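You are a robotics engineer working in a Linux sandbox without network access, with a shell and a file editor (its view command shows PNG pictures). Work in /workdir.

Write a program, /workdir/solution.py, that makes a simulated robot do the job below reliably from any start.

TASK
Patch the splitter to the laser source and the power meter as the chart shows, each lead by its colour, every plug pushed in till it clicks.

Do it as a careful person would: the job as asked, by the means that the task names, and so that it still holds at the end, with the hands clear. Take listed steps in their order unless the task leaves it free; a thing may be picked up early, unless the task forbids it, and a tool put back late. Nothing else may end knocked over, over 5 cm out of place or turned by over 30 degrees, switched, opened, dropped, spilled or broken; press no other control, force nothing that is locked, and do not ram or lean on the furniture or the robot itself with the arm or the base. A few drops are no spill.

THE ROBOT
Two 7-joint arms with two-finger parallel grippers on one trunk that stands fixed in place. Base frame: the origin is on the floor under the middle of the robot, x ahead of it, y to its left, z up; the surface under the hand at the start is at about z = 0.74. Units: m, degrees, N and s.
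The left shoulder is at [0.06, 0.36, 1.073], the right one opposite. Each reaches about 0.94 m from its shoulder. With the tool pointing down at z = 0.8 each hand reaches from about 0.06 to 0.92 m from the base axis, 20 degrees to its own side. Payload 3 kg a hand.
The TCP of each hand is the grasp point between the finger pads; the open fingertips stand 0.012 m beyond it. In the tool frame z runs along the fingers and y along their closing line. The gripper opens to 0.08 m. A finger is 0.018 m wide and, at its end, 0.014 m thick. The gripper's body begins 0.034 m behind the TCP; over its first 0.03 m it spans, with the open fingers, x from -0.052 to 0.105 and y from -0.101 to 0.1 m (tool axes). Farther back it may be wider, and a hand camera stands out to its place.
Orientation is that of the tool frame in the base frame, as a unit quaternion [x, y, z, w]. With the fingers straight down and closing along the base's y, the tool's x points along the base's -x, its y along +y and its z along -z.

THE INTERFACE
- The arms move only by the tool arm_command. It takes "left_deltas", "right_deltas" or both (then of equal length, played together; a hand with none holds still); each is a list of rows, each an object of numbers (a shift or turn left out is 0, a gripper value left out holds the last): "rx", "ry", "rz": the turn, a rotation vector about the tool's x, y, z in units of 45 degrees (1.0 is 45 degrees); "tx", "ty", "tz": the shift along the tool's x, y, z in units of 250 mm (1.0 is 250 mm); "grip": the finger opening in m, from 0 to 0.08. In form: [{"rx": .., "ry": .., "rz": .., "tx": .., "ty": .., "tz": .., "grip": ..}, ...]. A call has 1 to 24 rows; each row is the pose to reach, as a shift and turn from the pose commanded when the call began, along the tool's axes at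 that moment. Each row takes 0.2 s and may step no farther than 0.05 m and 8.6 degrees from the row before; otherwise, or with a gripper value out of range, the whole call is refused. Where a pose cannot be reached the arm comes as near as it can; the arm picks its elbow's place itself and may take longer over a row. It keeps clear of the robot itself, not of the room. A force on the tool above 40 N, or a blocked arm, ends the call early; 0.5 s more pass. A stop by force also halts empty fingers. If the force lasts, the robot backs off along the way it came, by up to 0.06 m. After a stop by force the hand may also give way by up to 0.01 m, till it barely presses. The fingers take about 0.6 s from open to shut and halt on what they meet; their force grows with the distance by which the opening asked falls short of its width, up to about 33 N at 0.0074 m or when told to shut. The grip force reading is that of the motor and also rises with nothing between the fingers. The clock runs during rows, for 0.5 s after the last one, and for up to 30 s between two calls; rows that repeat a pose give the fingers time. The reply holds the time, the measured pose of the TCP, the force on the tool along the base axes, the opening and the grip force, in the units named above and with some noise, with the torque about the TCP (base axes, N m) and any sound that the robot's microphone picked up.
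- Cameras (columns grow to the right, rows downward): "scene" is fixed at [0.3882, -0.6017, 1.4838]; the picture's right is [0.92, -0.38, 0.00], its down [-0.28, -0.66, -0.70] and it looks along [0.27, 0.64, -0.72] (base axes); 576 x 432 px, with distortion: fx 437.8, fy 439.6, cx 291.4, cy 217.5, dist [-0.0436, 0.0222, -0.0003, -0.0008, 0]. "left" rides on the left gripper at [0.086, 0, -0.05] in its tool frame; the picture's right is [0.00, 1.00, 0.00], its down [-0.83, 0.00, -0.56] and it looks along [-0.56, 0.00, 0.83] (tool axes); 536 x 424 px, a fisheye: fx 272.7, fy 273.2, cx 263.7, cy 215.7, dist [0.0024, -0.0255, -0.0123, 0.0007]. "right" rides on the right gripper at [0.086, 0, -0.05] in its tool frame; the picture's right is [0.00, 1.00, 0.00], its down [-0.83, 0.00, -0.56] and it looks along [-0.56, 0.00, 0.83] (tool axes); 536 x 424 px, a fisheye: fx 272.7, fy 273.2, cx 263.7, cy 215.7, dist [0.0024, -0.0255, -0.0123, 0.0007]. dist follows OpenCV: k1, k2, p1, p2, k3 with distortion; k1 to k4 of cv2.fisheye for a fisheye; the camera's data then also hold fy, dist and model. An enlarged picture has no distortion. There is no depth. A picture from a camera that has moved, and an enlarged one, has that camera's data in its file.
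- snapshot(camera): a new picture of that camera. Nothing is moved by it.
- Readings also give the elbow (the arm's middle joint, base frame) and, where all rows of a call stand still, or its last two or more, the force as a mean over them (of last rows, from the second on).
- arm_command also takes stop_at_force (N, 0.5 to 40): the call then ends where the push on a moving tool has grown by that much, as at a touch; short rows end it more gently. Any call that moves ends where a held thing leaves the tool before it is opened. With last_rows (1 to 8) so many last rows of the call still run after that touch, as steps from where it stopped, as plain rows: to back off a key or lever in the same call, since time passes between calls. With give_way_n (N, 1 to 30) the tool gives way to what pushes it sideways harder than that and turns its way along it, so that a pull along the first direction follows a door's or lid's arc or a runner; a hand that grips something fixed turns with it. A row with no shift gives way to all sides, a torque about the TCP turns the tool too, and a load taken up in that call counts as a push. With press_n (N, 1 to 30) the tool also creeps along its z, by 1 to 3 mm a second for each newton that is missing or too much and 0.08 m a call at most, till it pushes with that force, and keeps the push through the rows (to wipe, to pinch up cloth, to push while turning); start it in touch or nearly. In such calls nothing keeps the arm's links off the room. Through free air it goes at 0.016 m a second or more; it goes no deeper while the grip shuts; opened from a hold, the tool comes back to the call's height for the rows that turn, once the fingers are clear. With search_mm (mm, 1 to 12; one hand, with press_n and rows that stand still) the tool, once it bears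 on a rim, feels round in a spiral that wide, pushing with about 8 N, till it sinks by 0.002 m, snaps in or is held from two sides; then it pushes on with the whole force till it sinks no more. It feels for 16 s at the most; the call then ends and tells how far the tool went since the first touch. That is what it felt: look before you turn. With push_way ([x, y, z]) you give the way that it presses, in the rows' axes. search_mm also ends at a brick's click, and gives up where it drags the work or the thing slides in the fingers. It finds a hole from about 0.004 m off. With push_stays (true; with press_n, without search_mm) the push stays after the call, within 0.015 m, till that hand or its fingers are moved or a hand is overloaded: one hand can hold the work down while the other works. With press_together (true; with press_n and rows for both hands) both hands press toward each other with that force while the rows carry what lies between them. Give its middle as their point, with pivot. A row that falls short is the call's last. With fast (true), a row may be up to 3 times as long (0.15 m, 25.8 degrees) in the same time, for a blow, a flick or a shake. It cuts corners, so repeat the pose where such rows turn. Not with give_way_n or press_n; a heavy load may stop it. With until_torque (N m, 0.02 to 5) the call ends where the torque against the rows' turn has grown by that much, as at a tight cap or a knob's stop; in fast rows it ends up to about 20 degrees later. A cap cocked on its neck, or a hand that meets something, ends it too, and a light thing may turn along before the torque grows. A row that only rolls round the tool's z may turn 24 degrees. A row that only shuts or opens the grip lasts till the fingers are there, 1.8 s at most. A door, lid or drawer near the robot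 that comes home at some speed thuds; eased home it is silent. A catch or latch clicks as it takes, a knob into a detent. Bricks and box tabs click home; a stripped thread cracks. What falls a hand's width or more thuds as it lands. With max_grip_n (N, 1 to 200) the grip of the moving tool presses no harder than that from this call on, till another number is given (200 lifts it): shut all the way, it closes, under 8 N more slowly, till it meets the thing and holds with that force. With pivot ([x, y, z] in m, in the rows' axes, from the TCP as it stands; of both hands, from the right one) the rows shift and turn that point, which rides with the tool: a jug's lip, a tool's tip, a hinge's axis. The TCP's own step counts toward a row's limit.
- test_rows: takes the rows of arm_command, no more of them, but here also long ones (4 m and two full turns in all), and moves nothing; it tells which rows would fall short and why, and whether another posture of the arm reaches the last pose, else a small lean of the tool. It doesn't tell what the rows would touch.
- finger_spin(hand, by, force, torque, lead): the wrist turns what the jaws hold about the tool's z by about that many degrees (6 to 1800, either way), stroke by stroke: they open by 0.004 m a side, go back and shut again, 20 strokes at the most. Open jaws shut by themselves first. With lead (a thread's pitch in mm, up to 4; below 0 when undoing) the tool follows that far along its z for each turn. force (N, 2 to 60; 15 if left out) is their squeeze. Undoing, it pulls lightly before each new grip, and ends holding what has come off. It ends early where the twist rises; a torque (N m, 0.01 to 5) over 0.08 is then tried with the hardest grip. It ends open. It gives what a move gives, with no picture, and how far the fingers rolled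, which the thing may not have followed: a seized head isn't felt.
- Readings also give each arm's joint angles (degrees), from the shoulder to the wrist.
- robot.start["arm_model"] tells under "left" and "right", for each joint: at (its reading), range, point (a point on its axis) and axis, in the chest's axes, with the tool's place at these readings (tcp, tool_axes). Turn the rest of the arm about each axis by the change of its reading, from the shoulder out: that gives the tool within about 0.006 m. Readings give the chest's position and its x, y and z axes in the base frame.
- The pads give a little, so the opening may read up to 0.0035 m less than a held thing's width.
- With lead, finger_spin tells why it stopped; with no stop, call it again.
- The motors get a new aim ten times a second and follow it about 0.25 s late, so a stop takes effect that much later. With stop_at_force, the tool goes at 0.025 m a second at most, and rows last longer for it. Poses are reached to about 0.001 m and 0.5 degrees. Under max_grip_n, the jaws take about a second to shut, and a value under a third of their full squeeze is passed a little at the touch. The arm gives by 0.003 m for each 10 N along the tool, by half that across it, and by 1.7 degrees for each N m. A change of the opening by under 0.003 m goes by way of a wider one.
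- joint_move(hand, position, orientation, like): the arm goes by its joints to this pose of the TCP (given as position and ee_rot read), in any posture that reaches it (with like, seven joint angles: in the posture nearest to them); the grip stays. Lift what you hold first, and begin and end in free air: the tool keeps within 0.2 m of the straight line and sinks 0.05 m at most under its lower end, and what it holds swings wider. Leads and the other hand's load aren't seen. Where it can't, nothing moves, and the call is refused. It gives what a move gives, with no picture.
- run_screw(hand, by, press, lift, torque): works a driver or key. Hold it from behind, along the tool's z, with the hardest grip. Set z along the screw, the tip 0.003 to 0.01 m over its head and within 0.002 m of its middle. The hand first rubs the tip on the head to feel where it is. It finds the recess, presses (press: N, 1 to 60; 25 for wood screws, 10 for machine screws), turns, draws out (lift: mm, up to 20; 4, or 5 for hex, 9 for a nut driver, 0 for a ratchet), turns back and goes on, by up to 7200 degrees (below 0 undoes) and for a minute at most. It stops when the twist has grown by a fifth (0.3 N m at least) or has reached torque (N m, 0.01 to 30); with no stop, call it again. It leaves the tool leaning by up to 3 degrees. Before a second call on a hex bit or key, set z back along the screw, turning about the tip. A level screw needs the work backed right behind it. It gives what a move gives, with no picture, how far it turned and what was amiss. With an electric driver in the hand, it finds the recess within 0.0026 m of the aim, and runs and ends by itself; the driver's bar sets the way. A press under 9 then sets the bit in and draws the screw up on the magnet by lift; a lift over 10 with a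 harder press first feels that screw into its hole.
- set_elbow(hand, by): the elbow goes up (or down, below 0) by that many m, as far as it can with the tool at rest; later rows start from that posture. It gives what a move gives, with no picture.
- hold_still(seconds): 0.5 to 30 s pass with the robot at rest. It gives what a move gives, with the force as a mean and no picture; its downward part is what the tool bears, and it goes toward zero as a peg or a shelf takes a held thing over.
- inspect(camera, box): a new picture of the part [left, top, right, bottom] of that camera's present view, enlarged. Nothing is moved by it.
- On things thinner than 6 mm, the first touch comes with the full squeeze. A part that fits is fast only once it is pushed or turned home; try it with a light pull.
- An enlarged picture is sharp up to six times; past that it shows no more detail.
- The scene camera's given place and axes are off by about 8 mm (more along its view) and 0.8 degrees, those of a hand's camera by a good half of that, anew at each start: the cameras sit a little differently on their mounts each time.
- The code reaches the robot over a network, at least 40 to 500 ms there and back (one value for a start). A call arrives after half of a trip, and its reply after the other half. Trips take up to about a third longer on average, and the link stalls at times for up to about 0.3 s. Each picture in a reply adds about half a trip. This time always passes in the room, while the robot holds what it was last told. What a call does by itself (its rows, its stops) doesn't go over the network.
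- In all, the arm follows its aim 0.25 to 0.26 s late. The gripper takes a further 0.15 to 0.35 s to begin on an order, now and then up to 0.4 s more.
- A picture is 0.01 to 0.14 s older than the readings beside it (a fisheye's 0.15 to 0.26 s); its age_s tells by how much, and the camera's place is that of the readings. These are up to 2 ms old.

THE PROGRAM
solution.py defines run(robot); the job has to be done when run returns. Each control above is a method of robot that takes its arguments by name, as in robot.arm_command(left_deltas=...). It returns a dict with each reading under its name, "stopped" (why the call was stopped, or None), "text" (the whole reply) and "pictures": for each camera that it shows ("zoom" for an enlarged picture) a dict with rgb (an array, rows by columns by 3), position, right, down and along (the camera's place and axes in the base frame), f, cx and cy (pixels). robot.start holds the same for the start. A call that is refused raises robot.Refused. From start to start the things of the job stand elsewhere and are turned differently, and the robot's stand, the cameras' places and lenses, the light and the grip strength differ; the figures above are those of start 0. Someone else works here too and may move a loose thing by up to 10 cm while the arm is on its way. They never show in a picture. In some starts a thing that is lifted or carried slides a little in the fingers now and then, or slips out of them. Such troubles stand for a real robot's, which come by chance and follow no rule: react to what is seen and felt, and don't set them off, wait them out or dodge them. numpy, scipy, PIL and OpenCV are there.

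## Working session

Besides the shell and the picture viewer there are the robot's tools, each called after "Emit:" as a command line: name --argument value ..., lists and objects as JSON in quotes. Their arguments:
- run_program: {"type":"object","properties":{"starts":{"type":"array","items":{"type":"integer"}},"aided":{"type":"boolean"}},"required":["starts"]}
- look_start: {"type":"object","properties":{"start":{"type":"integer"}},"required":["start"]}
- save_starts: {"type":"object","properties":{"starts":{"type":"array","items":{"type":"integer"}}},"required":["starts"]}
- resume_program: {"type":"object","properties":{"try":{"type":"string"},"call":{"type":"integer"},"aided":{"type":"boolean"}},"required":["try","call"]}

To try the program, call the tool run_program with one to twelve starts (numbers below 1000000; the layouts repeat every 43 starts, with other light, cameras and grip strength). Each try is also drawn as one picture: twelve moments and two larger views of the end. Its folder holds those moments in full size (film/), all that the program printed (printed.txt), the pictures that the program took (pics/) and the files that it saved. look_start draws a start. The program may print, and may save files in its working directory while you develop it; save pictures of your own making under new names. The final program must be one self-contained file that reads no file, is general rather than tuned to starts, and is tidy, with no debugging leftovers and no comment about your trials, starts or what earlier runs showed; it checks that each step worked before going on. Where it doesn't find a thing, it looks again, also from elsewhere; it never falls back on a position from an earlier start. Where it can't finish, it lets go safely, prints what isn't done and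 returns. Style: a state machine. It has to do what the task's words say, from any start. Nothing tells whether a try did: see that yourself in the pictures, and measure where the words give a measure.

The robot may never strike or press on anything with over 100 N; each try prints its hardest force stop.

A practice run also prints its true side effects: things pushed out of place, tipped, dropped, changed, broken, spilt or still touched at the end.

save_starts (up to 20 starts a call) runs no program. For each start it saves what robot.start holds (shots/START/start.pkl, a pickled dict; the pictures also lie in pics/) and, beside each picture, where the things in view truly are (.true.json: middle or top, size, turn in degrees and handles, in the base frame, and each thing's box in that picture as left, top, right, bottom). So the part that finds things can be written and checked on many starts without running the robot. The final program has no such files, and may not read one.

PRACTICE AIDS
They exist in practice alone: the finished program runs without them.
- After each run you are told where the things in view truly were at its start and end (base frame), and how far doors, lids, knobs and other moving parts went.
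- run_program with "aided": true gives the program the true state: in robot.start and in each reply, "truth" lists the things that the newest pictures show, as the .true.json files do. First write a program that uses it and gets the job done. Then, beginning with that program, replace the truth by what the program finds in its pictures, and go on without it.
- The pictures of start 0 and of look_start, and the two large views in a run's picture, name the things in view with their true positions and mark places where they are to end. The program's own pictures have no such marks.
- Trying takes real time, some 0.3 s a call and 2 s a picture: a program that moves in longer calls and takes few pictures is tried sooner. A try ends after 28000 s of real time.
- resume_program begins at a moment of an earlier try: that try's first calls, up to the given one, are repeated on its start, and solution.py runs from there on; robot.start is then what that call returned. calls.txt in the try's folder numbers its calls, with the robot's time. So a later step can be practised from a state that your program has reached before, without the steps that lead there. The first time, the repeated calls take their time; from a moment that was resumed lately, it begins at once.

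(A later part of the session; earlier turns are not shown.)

```bash
cd /workdir && wc -l src/*.py && cat src/a_head.py src/b_geom.py src/c_sockets.py
```

```text
   52 src/a_head.py
  174 src/b_geom.py
  230 src/c_sockets.py
  239 src/d_plugs.py
   70 src/e_chart.py
  204 src/f_arms.py
  129 src/g_grips.py
  586 src/h_job.py
 1684 total
"""Patch a splitter to a laser source and a power meter as the wall chart shows.

The hand cameras are calibrated on the sockets and the chart is read. Then, plug by plug, a
state machine surveys the bench, picks a plug, lines it up with its socket by sight and pushes
it in till it clicks. Units are m, degrees and N, in the robot's base frame.
"""
import itertools
from collections import Counter
from dataclasses import dataclass, field, replace
from enum import Enum, auto

import cv2
import numpy as np
from scipy.optimize import least_squares, linear_sum_assignment
from scipy.spatial.transform import Rotation

MM = 0.001
UP = np.array([0.0, 0.0, 1.0])
HANDS = ("left", "right")
SIDE = {"left": 1.0, "right": -1.0}
BENCH_Z = 0.74
WALL_X = 0.98

# A socket is a blue flange round a square mouth (half sizes), at a fixed height over the bench.
SOCKET_HEIGHT = 42.0 * MM
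MOUTH = (5.8 * MM, 5.0 * MM)
FLANGE = (11.7 * MM, 6.85 * MM)
# How far behind the mouth the flange's outline is seen: where a side of it shows, and where not.
FLANGE_DEPTHS = (2.0 * MM, 0.3 * MM)

# A plug along its axis, from its middle: tip, nose, blue grip, coloured body, boot.
TIP, NOSE_END, GRIP_END, BODY_END, BOOT_END = MM * np.array([29.0, 18.5, 5.7, -7.5, -28.0])
PLUG_TOP = 3.5 * MM
PLUG_HEIGHT = 7.4 * MM
BOOT_RADII = (2.05 * MM, 3.6 * MM)
# A lead's cable from boot to boot; laid in a U, its bend is LOOP_LENGTH behind the plugs' middles.
CABLE_LENGTH, LOOP_LENGTH = 0.42, 0.205
# Ranges of hue: the leads' colours, and the lighter blue of every plug's front part.
LEAD_HUES = {"red": (-15, 9), "orange": (9, 31), "yellow": (31, 65), "green": (105, 165),
             "blue": (216, 245)}
FRONT_HUES = (200, 216)

# The tool leans back by TILT to hold a plug, which then lies GRIP_DROP under the TCP.
TILT = 20.0
GRIP_DROP = 10.0 * MM
SHOULDER = (0.06, 0.36)
EASY_POSTURE = [0.0, 10.0, 0.0, 120.0, 0.0, 50.0, 0.0]
TRIES_PER_SOCKET = 8
LIFTS_PER_LEAD = 7
MOST_STALLS = 12
# Free plugs wait this far from the boxes, clear of the leads that hang between the sockets.
WAITING_DISTANCE = 0.27


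# --------------------------------------------------------------------------- geometry

def heading(yaw):
    """The level unit vectors ahead and to the left for a yaw."""
    c, s = np.cos(np.radians(yaw)), np.sin(np.radians(yaw))
    return np.array([c, s, 0.0]), np.array([-s, c, 0.0])


def frame(yaw, pitch=0.0, roll=0.0):
    """The axes ahead, left and up as columns; a positive pitch raises the nose."""
    return Rotation.from_euler("ZYX", [yaw, -pitch, roll], degrees=True).as_matrix()


def tool_axes(yaw, tilt, roll=0.0):
    """Fingers down, their tips swung ahead by tilt, the camera behind them."""
    return frame(yaw, 0.0, roll) @ frame(0.0, tilt) @ np.diag([-1.0, 1.0, -1.0])


def fingertip_drop(axes):
    """How far the lowest edge of the fingertips lies under the TCP."""
    return np.abs(axes[2]) @ [9 * MM, 0.0, 12 * MM]


def yaw_range(hand, point):
    """The yaws that the wrist allows over this point: it turns farther toward the other arm's side."""
    bearing = np.degrees(np.arctan2(point[1] - SIDE[hand] * SHOULDER[1], point[0] - SHOULDER[0]))
    return np.sort([bearing + SIDE[hand] * 108, -SIDE[hand] * 160])


def wrap(angle):
    return (angle + 180.0) % 360.0 - 180.0


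def lattice(*axes):
    """All combinations of the values on the axes, one to a row."""
    return np.stack(np.meshgrid(*axes, indexing="ij"), -1).reshape(-1, len(axes))


# --------------------------------------------------------------------------- pictures

class View:
    """An enlarged picture of a hand camera: its colours and its corrected pinhole model."""

    def __init__(self, picture, camera):
        self.camera = camera
        self.given_position = np.array(picture["position"], float)
        axes = np.array([picture["right"], picture["down"], picture["along"]], float).T
        self.given_axes = Rotation.from_matrix(axes).as_matrix()
        self.f = picture["f"]
        self.centre = np.array([picture["cx"], picture["cy"]])
        self.rgb = white_balanced(picture["rgb"], camera.gain)
        self.blue = blueness(self.rgb)
        self.paint = paint_maps(self.rgb)
        self.size = np.array(self.rgb.shape[1::-1])
        self.remount(camera.error)

    def remount(self, error):
        self.position = self.given_position + self.given_axes @ error[:3]
        self.axes = self.given_axes @ Rotation.from_rotvec(error[3:]).as_matrix()

    def project(self, points):
        local = (np.asarray(points) - self.position) @ self.axes
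        return local[..., :2] / np.maximum(local[..., 2:], 1e-6) * self.f + self.centre

    def shows(self, points, margin=2):
        pixels = self.project(points)
        return np.all((pixels >= margin) & (pixels <= self.size - 1 - margin), axis=-1)

    def rays(self, pixels):
        flat = (np.asarray(pixels, float) - self.centre) / self.f
        return np.concatenate([flat, np.ones_like(flat[..., :1])], -1) @ self.axes.T

    def at_height(self, pixels, z):
        rays = self.rays(pixels)
        return self.position + rays * (z - self.position[2]) / np.minimum(rays[..., 2:], -1e-6)

    def sample(self, image, points):
        return sample_pixels(image, self.project(points))

    def pixels_per_m(self, point):
        return self.f / ((point - self.position) @ self.axes[:, 2])


def sample_pixels(image, pixels):
    """Bilinear values of the image at an array of pixels; 0 outside it."""
    flat = np.clip(pixels.reshape(-1, 2), -9, 9999).astype(np.float32)
    rows = np.zeros((-(-len(flat) // 1024) * 1024, 2), np.float32)
    rows[:len(flat)] = flat
    values = cv2.remap(image, rows.reshape(-1, 1024, 2), None, cv2.INTER_LINEAR)
    values = values.reshape((-1,) + image.shape[2:])[:len(flat)]
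    return values.reshape(pixels.shape[:-1] + image.shape[2:])


def grey_gain(rgb, gain, tolerance):
    """The channel gains that make the nearly grey parts of a picture grey."""
    pixels = cv2.blur(rgb.astype(np.float32), (5, 5))[::4, ::4].reshape(-1, 3)
    pixels = pixels[(pixels.min(1) > 35) & (pixels.max(1) < 245)]
    for _ in range(2):
        balanced = pixels * gain
        grey = pixels[np.ptp(balanced, axis=1) < tolerance * balanced.max(1)]
        if len(grey) > 300:
            gain = np.median(grey.mean(1, keepdims=True) / grey, axis=0)
    return gain


def white_balanced(rgb, gain):
    return (rgb * grey_gain(rgb, gain, 0.12)).astype(np.float32)


def ramp(value, low, high):
    return np.clip((value - low) / (high - low), 0.0, 1.0)


def paint_maps(rgb):
    """For each lead's colour and for the plugs' "front", how surely each pixel has it, from 0 to 1."""
    rgb = cv2.GaussianBlur(rgb, (0, 0), 0.8)
    hue, saturation, _ = cv2.split(cv2.cvtColor(rgb, cv2.COLOR_RGB2HSV))
    hue -= 15 * (0.76 - saturation) * (np.abs(hue - 220) < 20)  # sheen turns the blues toward violet
    vivid = ramp(np.ptp(rgb, axis=-1) / (rgb.max(-1) + 20), 0.16, 0.34)
    return {name: vivid * ramp(np.abs(wrap(hue - (low + high) / 2)) - (high - low) / 2, 2, -2)
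            for name, (low, high) in {**LEAD_HUES, "front": FRONT_HUES}.items()}


def find_edges(view, image, points, tangents, outwards, reach):
    """Search across the model's edges for the steepest fall of the image.

    Gives the pixels found, the edges' normals in the picture and the height of each fall.
    """
    pixels = view.project(points)
    along = view.project(points + tangents * MM) - pixels
    normals = along[:, ::-1] * [1, -1] / np.linalg.norm(along, axis=1, keepdims=True)
    outer = view.project(points + outwards * MM) - pixels
    normals *= np.where(np.sum(normals * outer, 1, keepdims=True) < 0, -1, 1)
    steps = np.arange(-reach - 3, reach + 3.01, 0.5)
    profiles = sample_pixels(image, pixels[:, None] + normals[:, None] * steps[:, None])
    profiles = cv2.GaussianBlur(profiles, (9, 1), 1.6, borderType=cv2.BORDER_REPLICATE)
    falls = profiles[:, :-4] - profiles[:, 4:]
    best = np.argmax(falls[:, 3:-3], 1) + 3
    rows = np.arange(len(points))
    before, peak, after = (falls[rows, best + k] for k in (-1, 0, 1))
    shift = np.clip(0.5 * (after - before) / np.maximum(2 * peak - before - after, 1e-6), -1, 1)
    found = pixels + normals * (steps[best + 2] + 0.5 * shift)[:, None]
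    return found, normals, peak * view.shows(points, 4)


def fit_edges(view, edges_of, start, spread, reaches, least_fall, tolerance):
    """Fit a model's parameters to the edges in a view.

    edges_of(parameters) lists (image, points, tangents, outward normals). The parameters are
    drawn toward start, with the given spread. Gives them, and for each entry of the list the
    share of its points that lie within the tolerance (in pixels) of an edge.
    """
    values = np.array(start, float)
    for reach in reaches:
        seen = [find_edges(view, *edges, reach) for edges in edges_of(values)]
        found, normals, falls = (np.concatenate(part) for part in zip(*seen))
        clear = falls > least_fall

        def misses(trial):
            points = np.concatenate([edges[1] for edges in edges_of(trial)])
            return np.sum((view.project(points) - found) * normals, 1)

        for width in (reach, reach / 2, 0.7, 0.7):
            miss = misses(values)
            slopes = np.array([(misses(values + step) - miss) / 0.01
                               for step in np.diag(spread) * 0.01]).T
            weighted = slopes.T * (clear / (1 + (miss / width) ** 2))
            values -= spread * np.linalg.solve(weighted @ slopes + np.eye(len(values)),
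                                               weighted @ miss + (values - start) / spread)
    good = clear & (np.abs(misses(values)) < tolerance)
    parts = np.split(good, np.cumsum([len(entry[0]) for entry in seen])[:-1])
    return values, [part.mean() if len(part) else 0.0 for part in parts]


# --------------------------------------------------------------------------- sockets and boxes

@dataclass
class Socket:
    """An empty socket as seen in one view; its yaw is known only after a fit."""
    centre: np.ndarray
    face: str
    yaw: float = None


def blueness(rgb):
    """0 for grey, teal and the warm colours, 1 for the blue of flanges and plugs."""
    rgb = cv2.GaussianBlur(rgb, (0, 0), 0.7)
    return ramp((rgb[..., 2] - rgb[..., :2].max(-1)) / (rgb[..., 2] + 25), 0.12, 0.42)


def face_colour(view, centre):
    """Name the colour of the front round a socket; None if this is a gap between two flanges."""
    face, flange, mouth = (
        np.median(view.sample(view.rgb, centre + MM * spots), axis=0)
        for spots in (lattice([1.5], [-19, -16, -13, 13, 16, 19], [-10, 0, 10]),
                      lattice([0], [-9, 9], [-2, 0, 2]), lattice([0], [-2, 0, 2], [0, 2])))
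    if face[1] - face[0] > 0.3 * face[1] + 3:
        name = "teal"
    else:
        name = "white" if face.mean() > 0.5 * flange[2] else "black"
    return name if name == "black" or mouth[1] < 0.7 * face[1] else None


def find_sockets(view, z):
    """The empty sockets at the height z: two blue wings round a mouth, and no blue about them."""
    stride = int(np.clip(view.f / 400, 1, 4))
    columns, rows = (np.arange(0, size, stride) for size in view.size)
    points = view.at_height(lattice(rows, columns)[:, ::-1], z).reshape(len(rows), -1, 3)
    near = np.linalg.norm(points - view.position, axis=-1) < 0.7

    def blue_at(left, up):
        return view.sample(view.blue, points + np.array([0, left, up]) * MM)

    wings = [(blue_at(y, -2.5) + blue_at(y, 2.5)) / 2 for y in (-8.8, 8.8)]
    mouth = (blue_at(-2.5, 0) + blue_at(2.5, 0)) / 2
    about = np.mean([blue_at(*spot) for spot in ((-17, 0), (17, 0), (-9, 13), (9, 13),
                                                 (-9, -13), (9, -13))], axis=0)
    score = (np.minimum(*wings) - 0.6 * mouth - 1.5 * about) * near
    count, labels = cv2.connectedComponents((score > 0.25).astype(np.uint8))
    sockets = []
    for label in range(1, count):
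        weights = score[labels == label] - 0.25
        if weights.max() > 0.12:
            centre = np.average(points[labels == label], axis=0, weights=weights)
            sockets.append(Socket(centre, face_colour(view, centre)))
    return [socket for socket in sockets if socket.face]


def socket_outline(size, inside, eye):
    """Points, tangents and blue-to-plain normals along the mouth's or the flange's edges, seen from the eye."""
    points, tangents, outwards = [], [], []
    for across, way in itertools.product((1, 2), (-1, 1)):
        tangent, outward = np.eye(3)[3 - across], np.eye(3)[across] * way
        middle = outward * size[across - 1]
        middle[0] = 0.0 if inside else FLANGE_DEPTHS[0 if (eye - middle) @ outward > 0 else 1]
        for share in np.linspace(-0.75, 0.75, 12):
            points.append(middle + tangent * share * size[2 - across])
            tangents.append(tangent)
            outwards.append(-outward if inside else outward)
    return np.array(points), np.array(tangents), np.array(outwards)


def fit_socket(view, socket, yaw, height_spread=0.3 * MM):
    """Refine a socket on the edges of its mouth and flange in a close view; None if they aren't there."""
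    image = view.rgb[..., 2] - view.rgb[..., 1]
    eye = (view.position - socket.centre) @ frame(yaw)
    outlines = (socket_outline(MOUTH, True, eye), socket_outline(FLANGE, False, eye))

    def edges_of(values):
        axes = frame(values[3]).T
        return [(image, values[:3] + p @ axes, t @ axes, o @ axes) for p, t, o in outlines]

    scale = view.pixels_per_m(socket.centre) * MM
    spread = np.array([20 * MM, 20 * MM, height_spread, 10.0])
    reaches = (max(3, 2.5 * scale), max(2, scale), 2)
    values, shares = fit_edges(view, edges_of, [*socket.centre, yaw], spread, reaches, 4, 1.5)
    if shares[0] < 0.6 or shares[1] < 0.5:
        return None
    return Socket(values[:3], socket.face, values[3])


@dataclass
class Box:
    """An instrument: its front's colour, its size, and its sockets' places left of the middle."""
    name: str
    face: str
    width: float
    height: float
    offsets: dict
    depth: float = 0.13
    middle: np.ndarray = None
    yaw: float = 0.0
    plugged: dict = field(default_factory=dict)

    def socket(self, label):
        return self.middle + heading(self.yaw)[1] * self.offsets[label]

    def empty(self):
        return [label for label in self.offsets if label not in self.plugged]

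    def front(self, margin):
        """The corners of the strip that holds the sockets."""
        offsets = self.offsets.values()
        strip = lattice([0], [min(offsets) - margin, max(offsets) + margin], [-0.02, 0.03])
        return self.middle + strip @ frame(self.yaw).T

    def encloses(self, points, margin):
        """Whether any point lies within the margin of the box or of a plug in it."""
        back, left, up = ((points - self.middle) @ frame(self.yaw)).T
        inside = ((np.abs(back - self.depth / 2 - 2 * MM) < self.depth / 2 + margin)
                  & (np.abs(left) < self.width / 2 + margin)
                  & (up < self.height - SOCKET_HEIGHT + margin))
        for label in self.plugged:
            inside |= ((np.abs(back + 25 * MM) < 25 * MM + margin) & (up < PLUG_TOP + margin)
                       & (np.abs(left - self.offsets[label]) < 5 * MM + margin))
        return inside.any()

    def likeness(self, view, middle, yaw):
        """The share of the flanges and plugs seen at this pose, less any flange beyond the row's ends."""
        def share(image, offset, back, left, up):
            points = middle + (lattice(back, left, up) * MM + [0, offset, 0]) @ frame(yaw).T
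            return min(view.sample(image, points).mean() / 0.7, 1.0) if view.shows(points).all() else None

        total = 0.0
        for label, offset in self.offsets.items():
            shares = [share(view.blue, offset, [0], [way * 9], [0, 3]) for way in (-1, 1)]
            if label in self.plugged:
                shares += [share(view.paint[self.plugged[label]], offset, [-17, -23], [0], [3])] * 2
            total += np.mean([0.5 if part is None else part for part in shares])
        for offset in (min(self.offsets.values()) - 0.04, max(self.offsets.values()) + 0.04):
            total -= share(view.blue, offset, [0], [-9, 9], [2]) or 0.0
        return total / len(self.offsets)

    def locate(self, view, sockets):
        """Find the front in a view, unless it is still where it was; tell if it is seen."""
        yaws = np.arange(-40, 41, 2.0) if len(self.offsets) > 1 else [self.yaw]
        trials = [(socket.centre - heading(yaw)[1] * self.offsets[label], yaw)
                  for socket in sockets if socket.face == self.face
                  for label in self.offsets for yaw in yaws]
        if self.middle is not None:
            trials = [trial for trial in trials if np.linalg.norm(trial[0] - self.middle) < 0.15]
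        scores = np.array([self.likeness(view, *trial) for trial in trials])
        if self.middle is not None and self.likeness(view, self.middle, self.yaw) > np.max(scores - 0.1, initial=0.6):
            return True
        if not trials or scores.max() < 0.7:
            return False
        best = trials[scores.argmax()][0]
        good = [trial for trial, score in zip(trials, scores)
                if score > scores.max() - 0.03 and np.linalg.norm(trial[0] - best) < 0.02]
        self.middle, self.yaw = (np.mean(part, axis=0) for part in zip(*good))
        self.adjust(self.match(sockets, 12 * MM))
        return True

    def match(self, sockets, tolerance):
        """The sockets that lie where this box has one, by label."""
        pairs = {}
        for label in self.empty():
            own = [(np.linalg.norm(s.centre - self.socket(label)), s) for s in sockets if s.face == self.face]
            distance, socket = min(own, key=lambda pair: pair[0], default=(np.inf, None))
            if distance < tolerance:
                pairs[label] = socket
        return pairs

    def measure(self, view, z, tolerance, height_spread=0.3 * MM):
        """Fit the empty sockets that a close view shows about where they are expected."""
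        pairs = self.match(find_sockets(view, z), tolerance)
        fits = {label: fit_socket(view, s, self.yaw, height_spread) for label, s in pairs.items()}
        return {label: socket for label, socket in fits.items() if socket}

    def adjust(self, pairs):
        """Refine the pose on sockets of known label."""
        if not pairs:
            return
        offsets = np.array([self.offsets[label] for label in pairs])
        centres = np.array([socket.centre for socket in pairs.values()])
        if len(pairs) > 1:
            left = (offsets - offsets.mean()) @ centres
            self.yaw = np.degrees(np.arctan2(-left[0], left[1]))
        elif next(iter(pairs.values())).yaw is not None:
            self.yaw = next(iter(pairs.values())).yaw
        self.middle = centres.mean(0) - heading(self.yaw)[1] * offsets.mean()


def fit_mount(camera, views, box):
    """Fit the camera's mounting error, with the box's pose, to its sockets in several views.

    Gives the root mean square of the misses, infinite if too few views show the sockets.
    """
    spread = np.array([10 * MM] * 3 + [0.02] * 3)
    for height_spread in (10 * MM, 0.3 * MM):
        sightings = []
        for view in views:
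            view.remount(camera.error)
            if box.locate(view, find_sockets(view, camera.socket_z)):
                fits = box.measure(view, camera.socket_z, 8 * MM, height_spread)
                sightings += [(view, box.offsets[label], view.project(socket.centre))
                              for label, socket in fits.items()]
        if len({id(sighting[0]) for sighting in sightings}) < len(views) - 1:
            return np.inf

        def misses(values):
            parts = [0.1 * values[:6] / spread]
            for seen, offset, pixel in sightings:
                seen.remount(values[:6])
                centre = values[6:9] + heading(values[9])[1] * offset
                parts.append((seen.project(centre) - pixel) / seen.pixels_per_m(centre) / MM)
            return np.concatenate(parts)

        fit = least_squares(misses, [*camera.error, *box.middle, box.yaw], x_scale="jac",
                            loss="soft_l1", f_scale=0.3)
        camera.error, camera.socket_z = fit.x[:6], fit.x[8]
        box.middle, box.yaw = fit.x[6:9], fit.x[9]
    return np.sqrt(np.mean(fit.fun[6:] ** 2)) * MM


def make_boxes():
    return {
        "source": Box("source", "black", 0.13, 0.104, {"OUT": 0.0}),
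        "splitter": Box("splitter", "white", 0.24, 0.079,
                        {"IN": 0.09, "1": 0.03, "2": -0.01, "3": -0.05, "4": -0.09}),
        "meter": Box("meter", "teal", 0.22, 0.104, {"A": 0.06, "B": 0.02, "C": -0.02, "D": -0.06}),
    }
```

```bash
cd /workdir && cat src/f_arms.py src/g_grips.py
```

```text
# --------------------------------------------------------------------------- arms and cameras

class Trouble(Exception):
    """A step did not work; the text says why."""


class Camera:
    """A hand camera: its given mount on the tool, the error of that, and its lens."""

    def __init__(self, picture):
        self.lens = picture
        self.gain = grey_gain(picture["rgb"], grey_gain(picture["rgb"], np.ones(3), 0.4), 0.15)
        self.error = np.zeros(6)
        self.socket_z = BENCH_Z + SOCKET_HEIGHT
        self.offsets, self.turns = [], []

    def note_mount(self, picture, position, axes):
        """Average the given mount over the pictures: the joints' play differs between them."""
        given = np.array([picture["right"], picture["down"], picture["along"]]).T
        self.offsets.append(axes.T @ (picture["position"] - position))
        self.turns.append(axes.T @ given)
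        self.offset = np.mean(self.offsets, axis=0)
        self.axes = Rotation.from_matrix(self.turns).mean().as_matrix()

    def true_offset(self):
        return self.offset + self.axes @ self.error[:3]

    def tool_pose(self, view):
        """Where the tool was when the view was taken."""
        axes = view.given_axes @ self.axes.T
        return view.given_position - axes @ self.offset, axes

    def window(self, points, position, axes):
        """The part of the fisheye picture that holds these points."""
        local = ((np.asarray(points) - position) @ axes - self.true_offset()) @ self.axes
        radius = np.maximum(np.hypot(local[:, 0], local[:, 1]), 1e-9)
        angle = np.minimum(np.arctan2(radius, local[:, 2]), 1.1)
        bent = angle * np.polyval([*self.lens["dist"][::-1], 1.0], angle ** 2)
        pixels = local[:, :2] * (bent / radius)[:, None] * self.lens["f"]
        pixels += [self.lens["cx"], self.lens["cy"]]
        size = np.array(self.lens["rgb"].shape[1::-1])
        middle = np.clip((pixels.min(0) + pixels.max(0)) / 2, 40, size - 40)
        low = np.maximum(np.minimum(pixels.min(0), middle - 36), 0)
        high = np.minimum(np.maximum(pixels.max(0), middle + 36), size - 1)
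        return [int(v) for v in (*low, *high)]


class Arm:
    """What is known of one arm: its commanded pose, its last readings and its camera."""

    def __init__(self, name, start):
        self.name = name
        self.read(start)
        self.position, self.axes = self.measured_position, self.measured_axes
        self.camera = Camera(start["pictures"][name])
        self.camera.note_mount(start["pictures"][name], self.position, self.axes)

    def read(self, reply):
        self.measured_position = np.array(reply[self.name + "_position"])
        self.measured_axes = Rotation.from_quat(reply[self.name + "_ee_rot"]).as_matrix()
        self.force = np.array(reply[self.name + "_contact_force"])
        self.gap = reply[self.name + "_finger_gap"]
        self.joints = reply[self.name + "_joint angles"]

    def pose(self):
        return self.measured_position, self.measured_axes

    def path(self, waypoints, step, gentle):
        """Poses no more than a row apart, from the commanded pose through the waypoints.

        A gentle path starts and ends each leg softly, so that what hangs from the hand doesn't swing.
        """
        poses, (position, axes) = [], (self.position, self.axes)
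        for goal, goal_axes in waypoints:
            turn = Rotation.from_matrix(axes.T @ goal_axes).as_rotvec()
            count = max(np.linalg.norm(goal - position) / step,
                        np.degrees(np.linalg.norm(turn)) / np.clip(step * 250, 3, 8), 1)
            shares = np.linspace(0, 1, int(np.ceil(max(1.6 * count, 23) if gentle else count - 1e-6)) + 1)[1:]
            for share in np.sin(shares * np.pi / 2) ** 2 if gentle else shares:
                poses.append((position + share * (goal - position),
                              axes @ Rotation.from_rotvec(share * turn).as_matrix()))
            poses.append(poses[-1])
            position, axes = poses[-1]
        return poses

    def row(self, position, axes):
        shift = self.axes.T @ (position - self.position) / 0.25
        turn = Rotation.from_matrix(self.axes.T @ axes).as_rotvec(degrees=True) / 45
        return dict(zip(("tx", "ty", "tz", "rx", "ry", "rz"), map(float, (*shift, *turn))))

    def arrived(self, pose, stopped):
        """Follow the commanded pose: it is the goal, or about the measured pose if that is far off."""
        slip = Rotation.from_matrix(pose[1].T @ self.measured_axes).as_rotvec()
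        loaded = np.linalg.norm(self.force) > 2.5
        lost = stopped or (np.linalg.norm(self.measured_position - pose[0]) > 3 * MM and not loaded)
        share = 1.0 if lost else 0.0 if loaded else 0.25
        self.position = pose[0] + share * (self.measured_position - pose[0])
        self.axes = pose[1] @ Rotation.from_rotvec(share * slip).as_matrix()


class Rig:
    """The robot's controls, in terms of poses in the base frame."""

    def __init__(self, robot):
        self.robot = robot
        self.arms = {name: Arm(name, robot.start) for name in HANDS}
        self.clicks = 0
        self.touches = []
        self.settled = True

    def take(self, reply):
        for arm in self.arms.values():
            arm.read(reply)
        self.clicks += any(word in str(reply.get("heard")) for word in ("snap", "click"))
        return reply

    def move(self, goals, step=0.04, gentle=False, grip=None, **options):
        """Move hands through their waypoints together; tell whether the move was stopped or fell short."""
        paths = {name: self.arms[name].path(waypoints, step, gentle) for name, waypoints in goals.items()}
        length = max(map(len, paths.values()))
        for first in range(0, length, 24):
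            poses = {name: (path + path[-1:] * length)[first:min(first + 24, length)]
                     for name, path in paths.items()}
            rows = {name + "_deltas": [self.arms[name].row(*pose) for pose in part]
                    for name, part in poses.items()}
            for name, opening in (grip or {}).items():
                rows[name + "_deltas"][0]["grip"] = opening
            stopped = bool(self.take(self.robot.arm_command(**rows, **options))["stopped"])
            self.settled = False
            for name, part in poses.items():
                stopped |= np.linalg.norm(self.arms[name].measured_position - part[-1][0]) > 12 * MM
            for name, part in poses.items():
                self.arms[name].arrived(part[-1], stopped)
            if stopped:
                return True
        return False

    def reaches(self, hand, poses):
        """Whether the hand could go through these poses, one after the other."""
        rows = [self.arms[hand].row(*pose) for pose in poses]
        return "fall short" not in self.robot.test_rows(**{hand + "_deltas": rows})["text"]

    def shift(self, hand, offset, **options):
        arm = self.arms[hand]
        return self.move({hand: [(arm.position + offset, arm.axes)]}, **options)

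    def go(self, hand, *poses, **options):
        """Move so that the measured pose becomes each of these; a stop is trouble."""
        arm = self.arms[hand]
        lag = (arm.position - arm.measured_position, arm.measured_axes.T @ arm.axes)
        if self.move({hand: [(position + lag[0], axes @ lag[1]) for position, axes in poses]}, **options):
            raise Trouble(f"the {hand} hand was stopped on its way")

    def touch_down(self, hand, pose):
        """Go down to about this pose, to just over the bench; the first times its height is found by touch."""
        arm, drop = self.arms[hand], fingertip_drop(pose[1])
        floor = min(self.touches) + drop + 0.6 * MM if len(self.touches) > 2 else pose[0][2] - 5 * MM
        for z, step in ((pose[0][2] + 2 * MM, 2 * MM), (floor, 0.7 * MM)):
            goal = np.array([*pose[0][:2], z]) + arm.position - arm.measured_position
            if self.move({hand: [(goal, pose[1])]}, step=step, stop_at_force=3):
                self.touches.append(arm.measured_position[2] - drop)
                self.shift(hand, 0.7 * MM * UP)
                return

    def feel_in(self, hand, way):
        """Press this way, feeling round for the hole if the tip bears on its rim."""
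        arm = self.arms[hand]
        self.take(self.robot.arm_command(**{hand + "_deltas": [{}, {}]}, press_n=11, search_mm=5,
                                         push_way=(way @ arm.axes).tolist()))
        arm.position, arm.axes = arm.pose()
        self.settled = False

    def travel(self, goals, **options):
        """Move hands to poses in free air. An arm that falls short or has wound itself up goes by its joints."""
        stopped = self.move({hand: [pose] for hand, pose in goals.items()}, **options)
        for hand, (position, axes) in goals.items():
            arm = self.arms[hand]
            if stopped or abs(arm.joints[2]) > 40:
                self.take(self.robot.joint_move(hand=hand, position=[0.64, *position[1:]], like=EASY_POSTURE,
                                                orientation=Rotation.from_matrix(axes).as_quat().tolist()))
                arm.position, arm.axes = arm.pose()
                self.move({hand: [(position, axes)]})

    def set_fingers(self, hand, opening):
        self.take(self.robot.arm_command(**{hand + "_deltas": [{"grip": opening}]}))
        self.settled = False

    def look(self, hand, points):
        """An enlarged picture round these points."""
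        if not self.settled:
            self.take(self.robot.hold_still(seconds=0.5))
            self.settled = True
        arm = self.arms[hand]
        box = arm.camera.window(points, arm.measured_position, arm.measured_axes)
        picture = self.robot.inspect(camera=hand, box=box)["pictures"]["zoom"]
        arm.camera.note_mount(picture, arm.measured_position, arm.measured_axes)
        return View(picture, arm.camera)

    def view_pose(self, hand, target, distance, elevation, bearing, axes):
        """The tool's pose that sets the camera at this distance and angle from the target."""
        eye = target - distance * frame(bearing, -elevation)[:, 0]
        return eye - axes @ self.arms[hand].camera.true_offset(), axes


# --------------------------------------------------------------------------- grips

# Where the fingers may hold a plug to push it home, along from its middle, and at what cost.
HOLDS = {1 * MM: 0.2, -3 * MM: 0.0, -7 * MM: 0.2, -11 * MM: 0.6, -15 * MM: 1.2, -19 * MM: 1.8}
# Ways to come down on a lead: how far askew to it, with what opening, at what cost.
APPROACHES = ((0, 18 * MM, 0.0), (0, 14 * MM, 0.7), (-10, 21 * MM, 0.3), (10, 21 * MM, 0.3),
              (-20, 25 * MM, 0.6), (20, 25 * MM, 0.6))


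@dataclass
class Grip:
    """A way to take hold of a lead, with the TCP over a point that lies along from the plug's middle."""
    along: float
    point: np.ndarray
    yaw: float
    tilt: float
    opening: float
    fit_to_insert: bool
    cost: float

    def pose(self, bench, back=0.0):
        """The tool's pose with the fingertips on the bench, or drawn back from there."""
        axes = tool_axes(self.yaw, self.tilt)
        return np.array([*self.point[:2], bench + fingertip_drop(axes)]) - back * axes[:, 2], axes


def hand_points(pose, opening):
    """Points on the outside of the gripper: its body, the block in front, the camera, the fingers."""
    half = opening / 2 / MM
    points = np.vstack([lattice([-17, 0, 17], np.linspace(-101, 101, 21), [-36]),
                        lattice([-26, 26], np.linspace(-101, 101, 21), [-62, -90]),
                        lattice([-52, -28], [-16, 0, 16], [-47, -65, -85]),
                        lattice([60, 80, 102], [-22, 0, 22], [-48, -75]),
                        lattice([-9, 9], [-half - 14, half + 14], [10, -10]),
                        lattice([-9, 9], [-half - 32, half + 32], [-25])])
    return pose[0] + points * MM @ pose[1].T


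def pushing_pose(box, label, along):
    """Where the tool stands with a plug home in this socket, holding it so far along from its middle."""
    return box.socket(label) + frame(box.yaw) @ [along - NOSE_END, 0, GRIP_DROP], tool_axes(box.yaw, TILT)


def foremost_hold(box, label, boxes):
    """How far forward the plug for this socket may be held: the hand is wide, and a box may stand out."""
    clear = [along for along in HOLDS
             if not any(other.encloses(hand_points(pushing_pose(box, label, along), 0.009), 2.5 * MM)
                        for other in boxes if other is not box)]
    return max(clear, default=min(HOLDS))


def places_to_hold(plug):
    """Places on a plug and on its cable: (along, point, the lead's yaw there, cost)."""
    places = [(along, plug.at(along), plug.yaw, cost) for along, cost in {**HOLDS, 10 * MM: 0.3, 18 * MM: 0.7}.items()]
    for count, (point, yaw) in enumerate(trace_cable(plug, 0.14)[1:], 2):
        places.append((BOOT_END - count * 10 * MM, point, yaw, 3.2 + 0.05 * count))
    return places


def places_on_loop(plug):
    """Places about half way along a free lead's cable."""
    return [(BOOT_END - count * 10 * MM, point, yaw, 0.5 * abs(count - CABLE_LENGTH / (20 * MM)))
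            for count, (point, yaw) in enumerate(trace_cable(plug, CABLE_LENGTH / 2 + 0.05), 1) if count > 12]


def crowding(plug, grip):
    """What it costs that other things lie under the fingers, between them or close about them."""
    half = grip.opening / 2 / MM
    spots = lattice(np.arange(-11, 13), np.arange(-half - 18, half + 18.1), [0]).reshape(24, -1, 3)
    points = grip.point + spots * MM @ frame(grip.yaw).T
    own = clutter(plug.view, points, set(LEAD_HUES) - {plug.colour})
    seen = clutter(plug.view, points) - own * (np.abs(spots[..., 1]) < half - 0.5) > 0.7
    seen = cv2.morphologyEx(seen.astype(np.float32), cv2.MORPH_OPEN, np.ones((2, 2)))  # drops the plug's seams
    touched = (np.abs(spots[..., 0] + 1) < 8) & (np.abs(spots[..., 1]) < half + 14.5)
    return 6 * ramp(seen[touched].sum(), 2, 10) + 1.5 * ramp(seen.sum(), 2, 30) + 10 * seen.mean()


def plan_grips(plug, places, boxes, bench, foremost, tried):
    """The grips that keep the hand off the boxes, best first; one that was tried before costs more."""
    grips = []
    for along, point, lead_yaw, place_cost in places:
        for (skew, opening, risk), reverse, tilt in itertools.product(APPROACHES, (0, 180), (TILT, 0.0)):
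            yaw = wrap(lead_yaw + skew + reverse)
            direct = BOOT_END < along <= foremost and tilt == TILT and not reverse
            if along < BOOT_END and tilt:
                continue
            cost = place_cost + risk + 2.8 * (not direct) + 0.3 * bool(reverse)
            grip = Grip(along, point, yaw, tilt, opening, direct, cost + 0.004 * abs(yaw))
            outside = np.vstack([hand_points(grip.pose(bench, back), opening) for back in (0, 0.025, 0.05)])
            if not any(box.encloses(outside, 5 * MM) for box in boxes):
                grip.cost += crowding(plug, grip)
                grip.cost += 2 * sum(np.linalg.norm((point - old.point)[:2]) < 8 * MM for old in tried)
                grips.append(grip)
    return sorted(grips, key=lambda grip: grip.cost)


def cover_ahead(plug, along):
    """How far to draw the plug back to get it out from under what lies on it ahead of the fingers."""
    stations = np.arange(max(along + 8 * MM, BOOT_END), TIP + 6 * MM, MM)
    points = np.array([plug.at(station) for station in stations])
    own = plug.view.sample(plug.view.paint[plug.colour], points) * (stations > GRIP_END + 3 * MM)
    covered = clutter(plug.view, points, ("front", plug.colour)) + own > 0.7
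    return TIP - stations[covered].min() + 12 * MM if covered.sum() > 1 else 0.0


def places_to_spread(colour, views, xs, goal_y, tried):
    """Places for the plugs of a lead that is spread out, best first: bare, far back, near the goal."""
    places = lattice(xs, goal_y + np.arange(-0.16, 0.161, 0.01), [BENCH_Z])
    patch = lattice(np.arange(-45, 44, 3), np.arange(-66, 67, 3), [0]) * MM
    crowded = np.max([clutter(view, places[:, None] + patch, (colour,)) for view in views], axis=0)
    cost = 60 * crowded.mean(1) + 8 * np.abs(places[:, 1] - goal_y) + 10 * np.abs(places[:, 0] - xs[0])
    for old in tried:
        cost += np.linalg.norm(places - old, axis=1) < 0.02
    return places[np.argsort(cost)]


def free_places(plug, views, boxes, anchor, goal_y):
    """Places on the bench to lay the plug, best first: bare, in its lead's reach, toward the goal."""
    nearest = min(box.front(0.03)[:, 0].min() for box in boxes)
    places = lattice(nearest - np.arange(0.10, 0.23, 0.015), np.arange(-0.42, 0.42, 0.015), [plug.centre[2]])
    patch = lattice(np.arange(-35, 40, 4), np.arange(-36, 37, 4), [0]) * MM
    crowded = np.max([clutter(view, places[:, None] + patch, (plug.colour,)) for view in views], axis=0)
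    cost = (60 * crowded.mean(1) + 5 * np.linalg.norm(places - plug.centre, axis=1)
            + 8 * np.abs(places[:, 1] - goal_y))
    if anchor is not None:
        cost += 200 * np.maximum(np.linalg.norm(places - anchor, axis=1) - 0.3, 0)
    return places[np.argsort(cost)]
```

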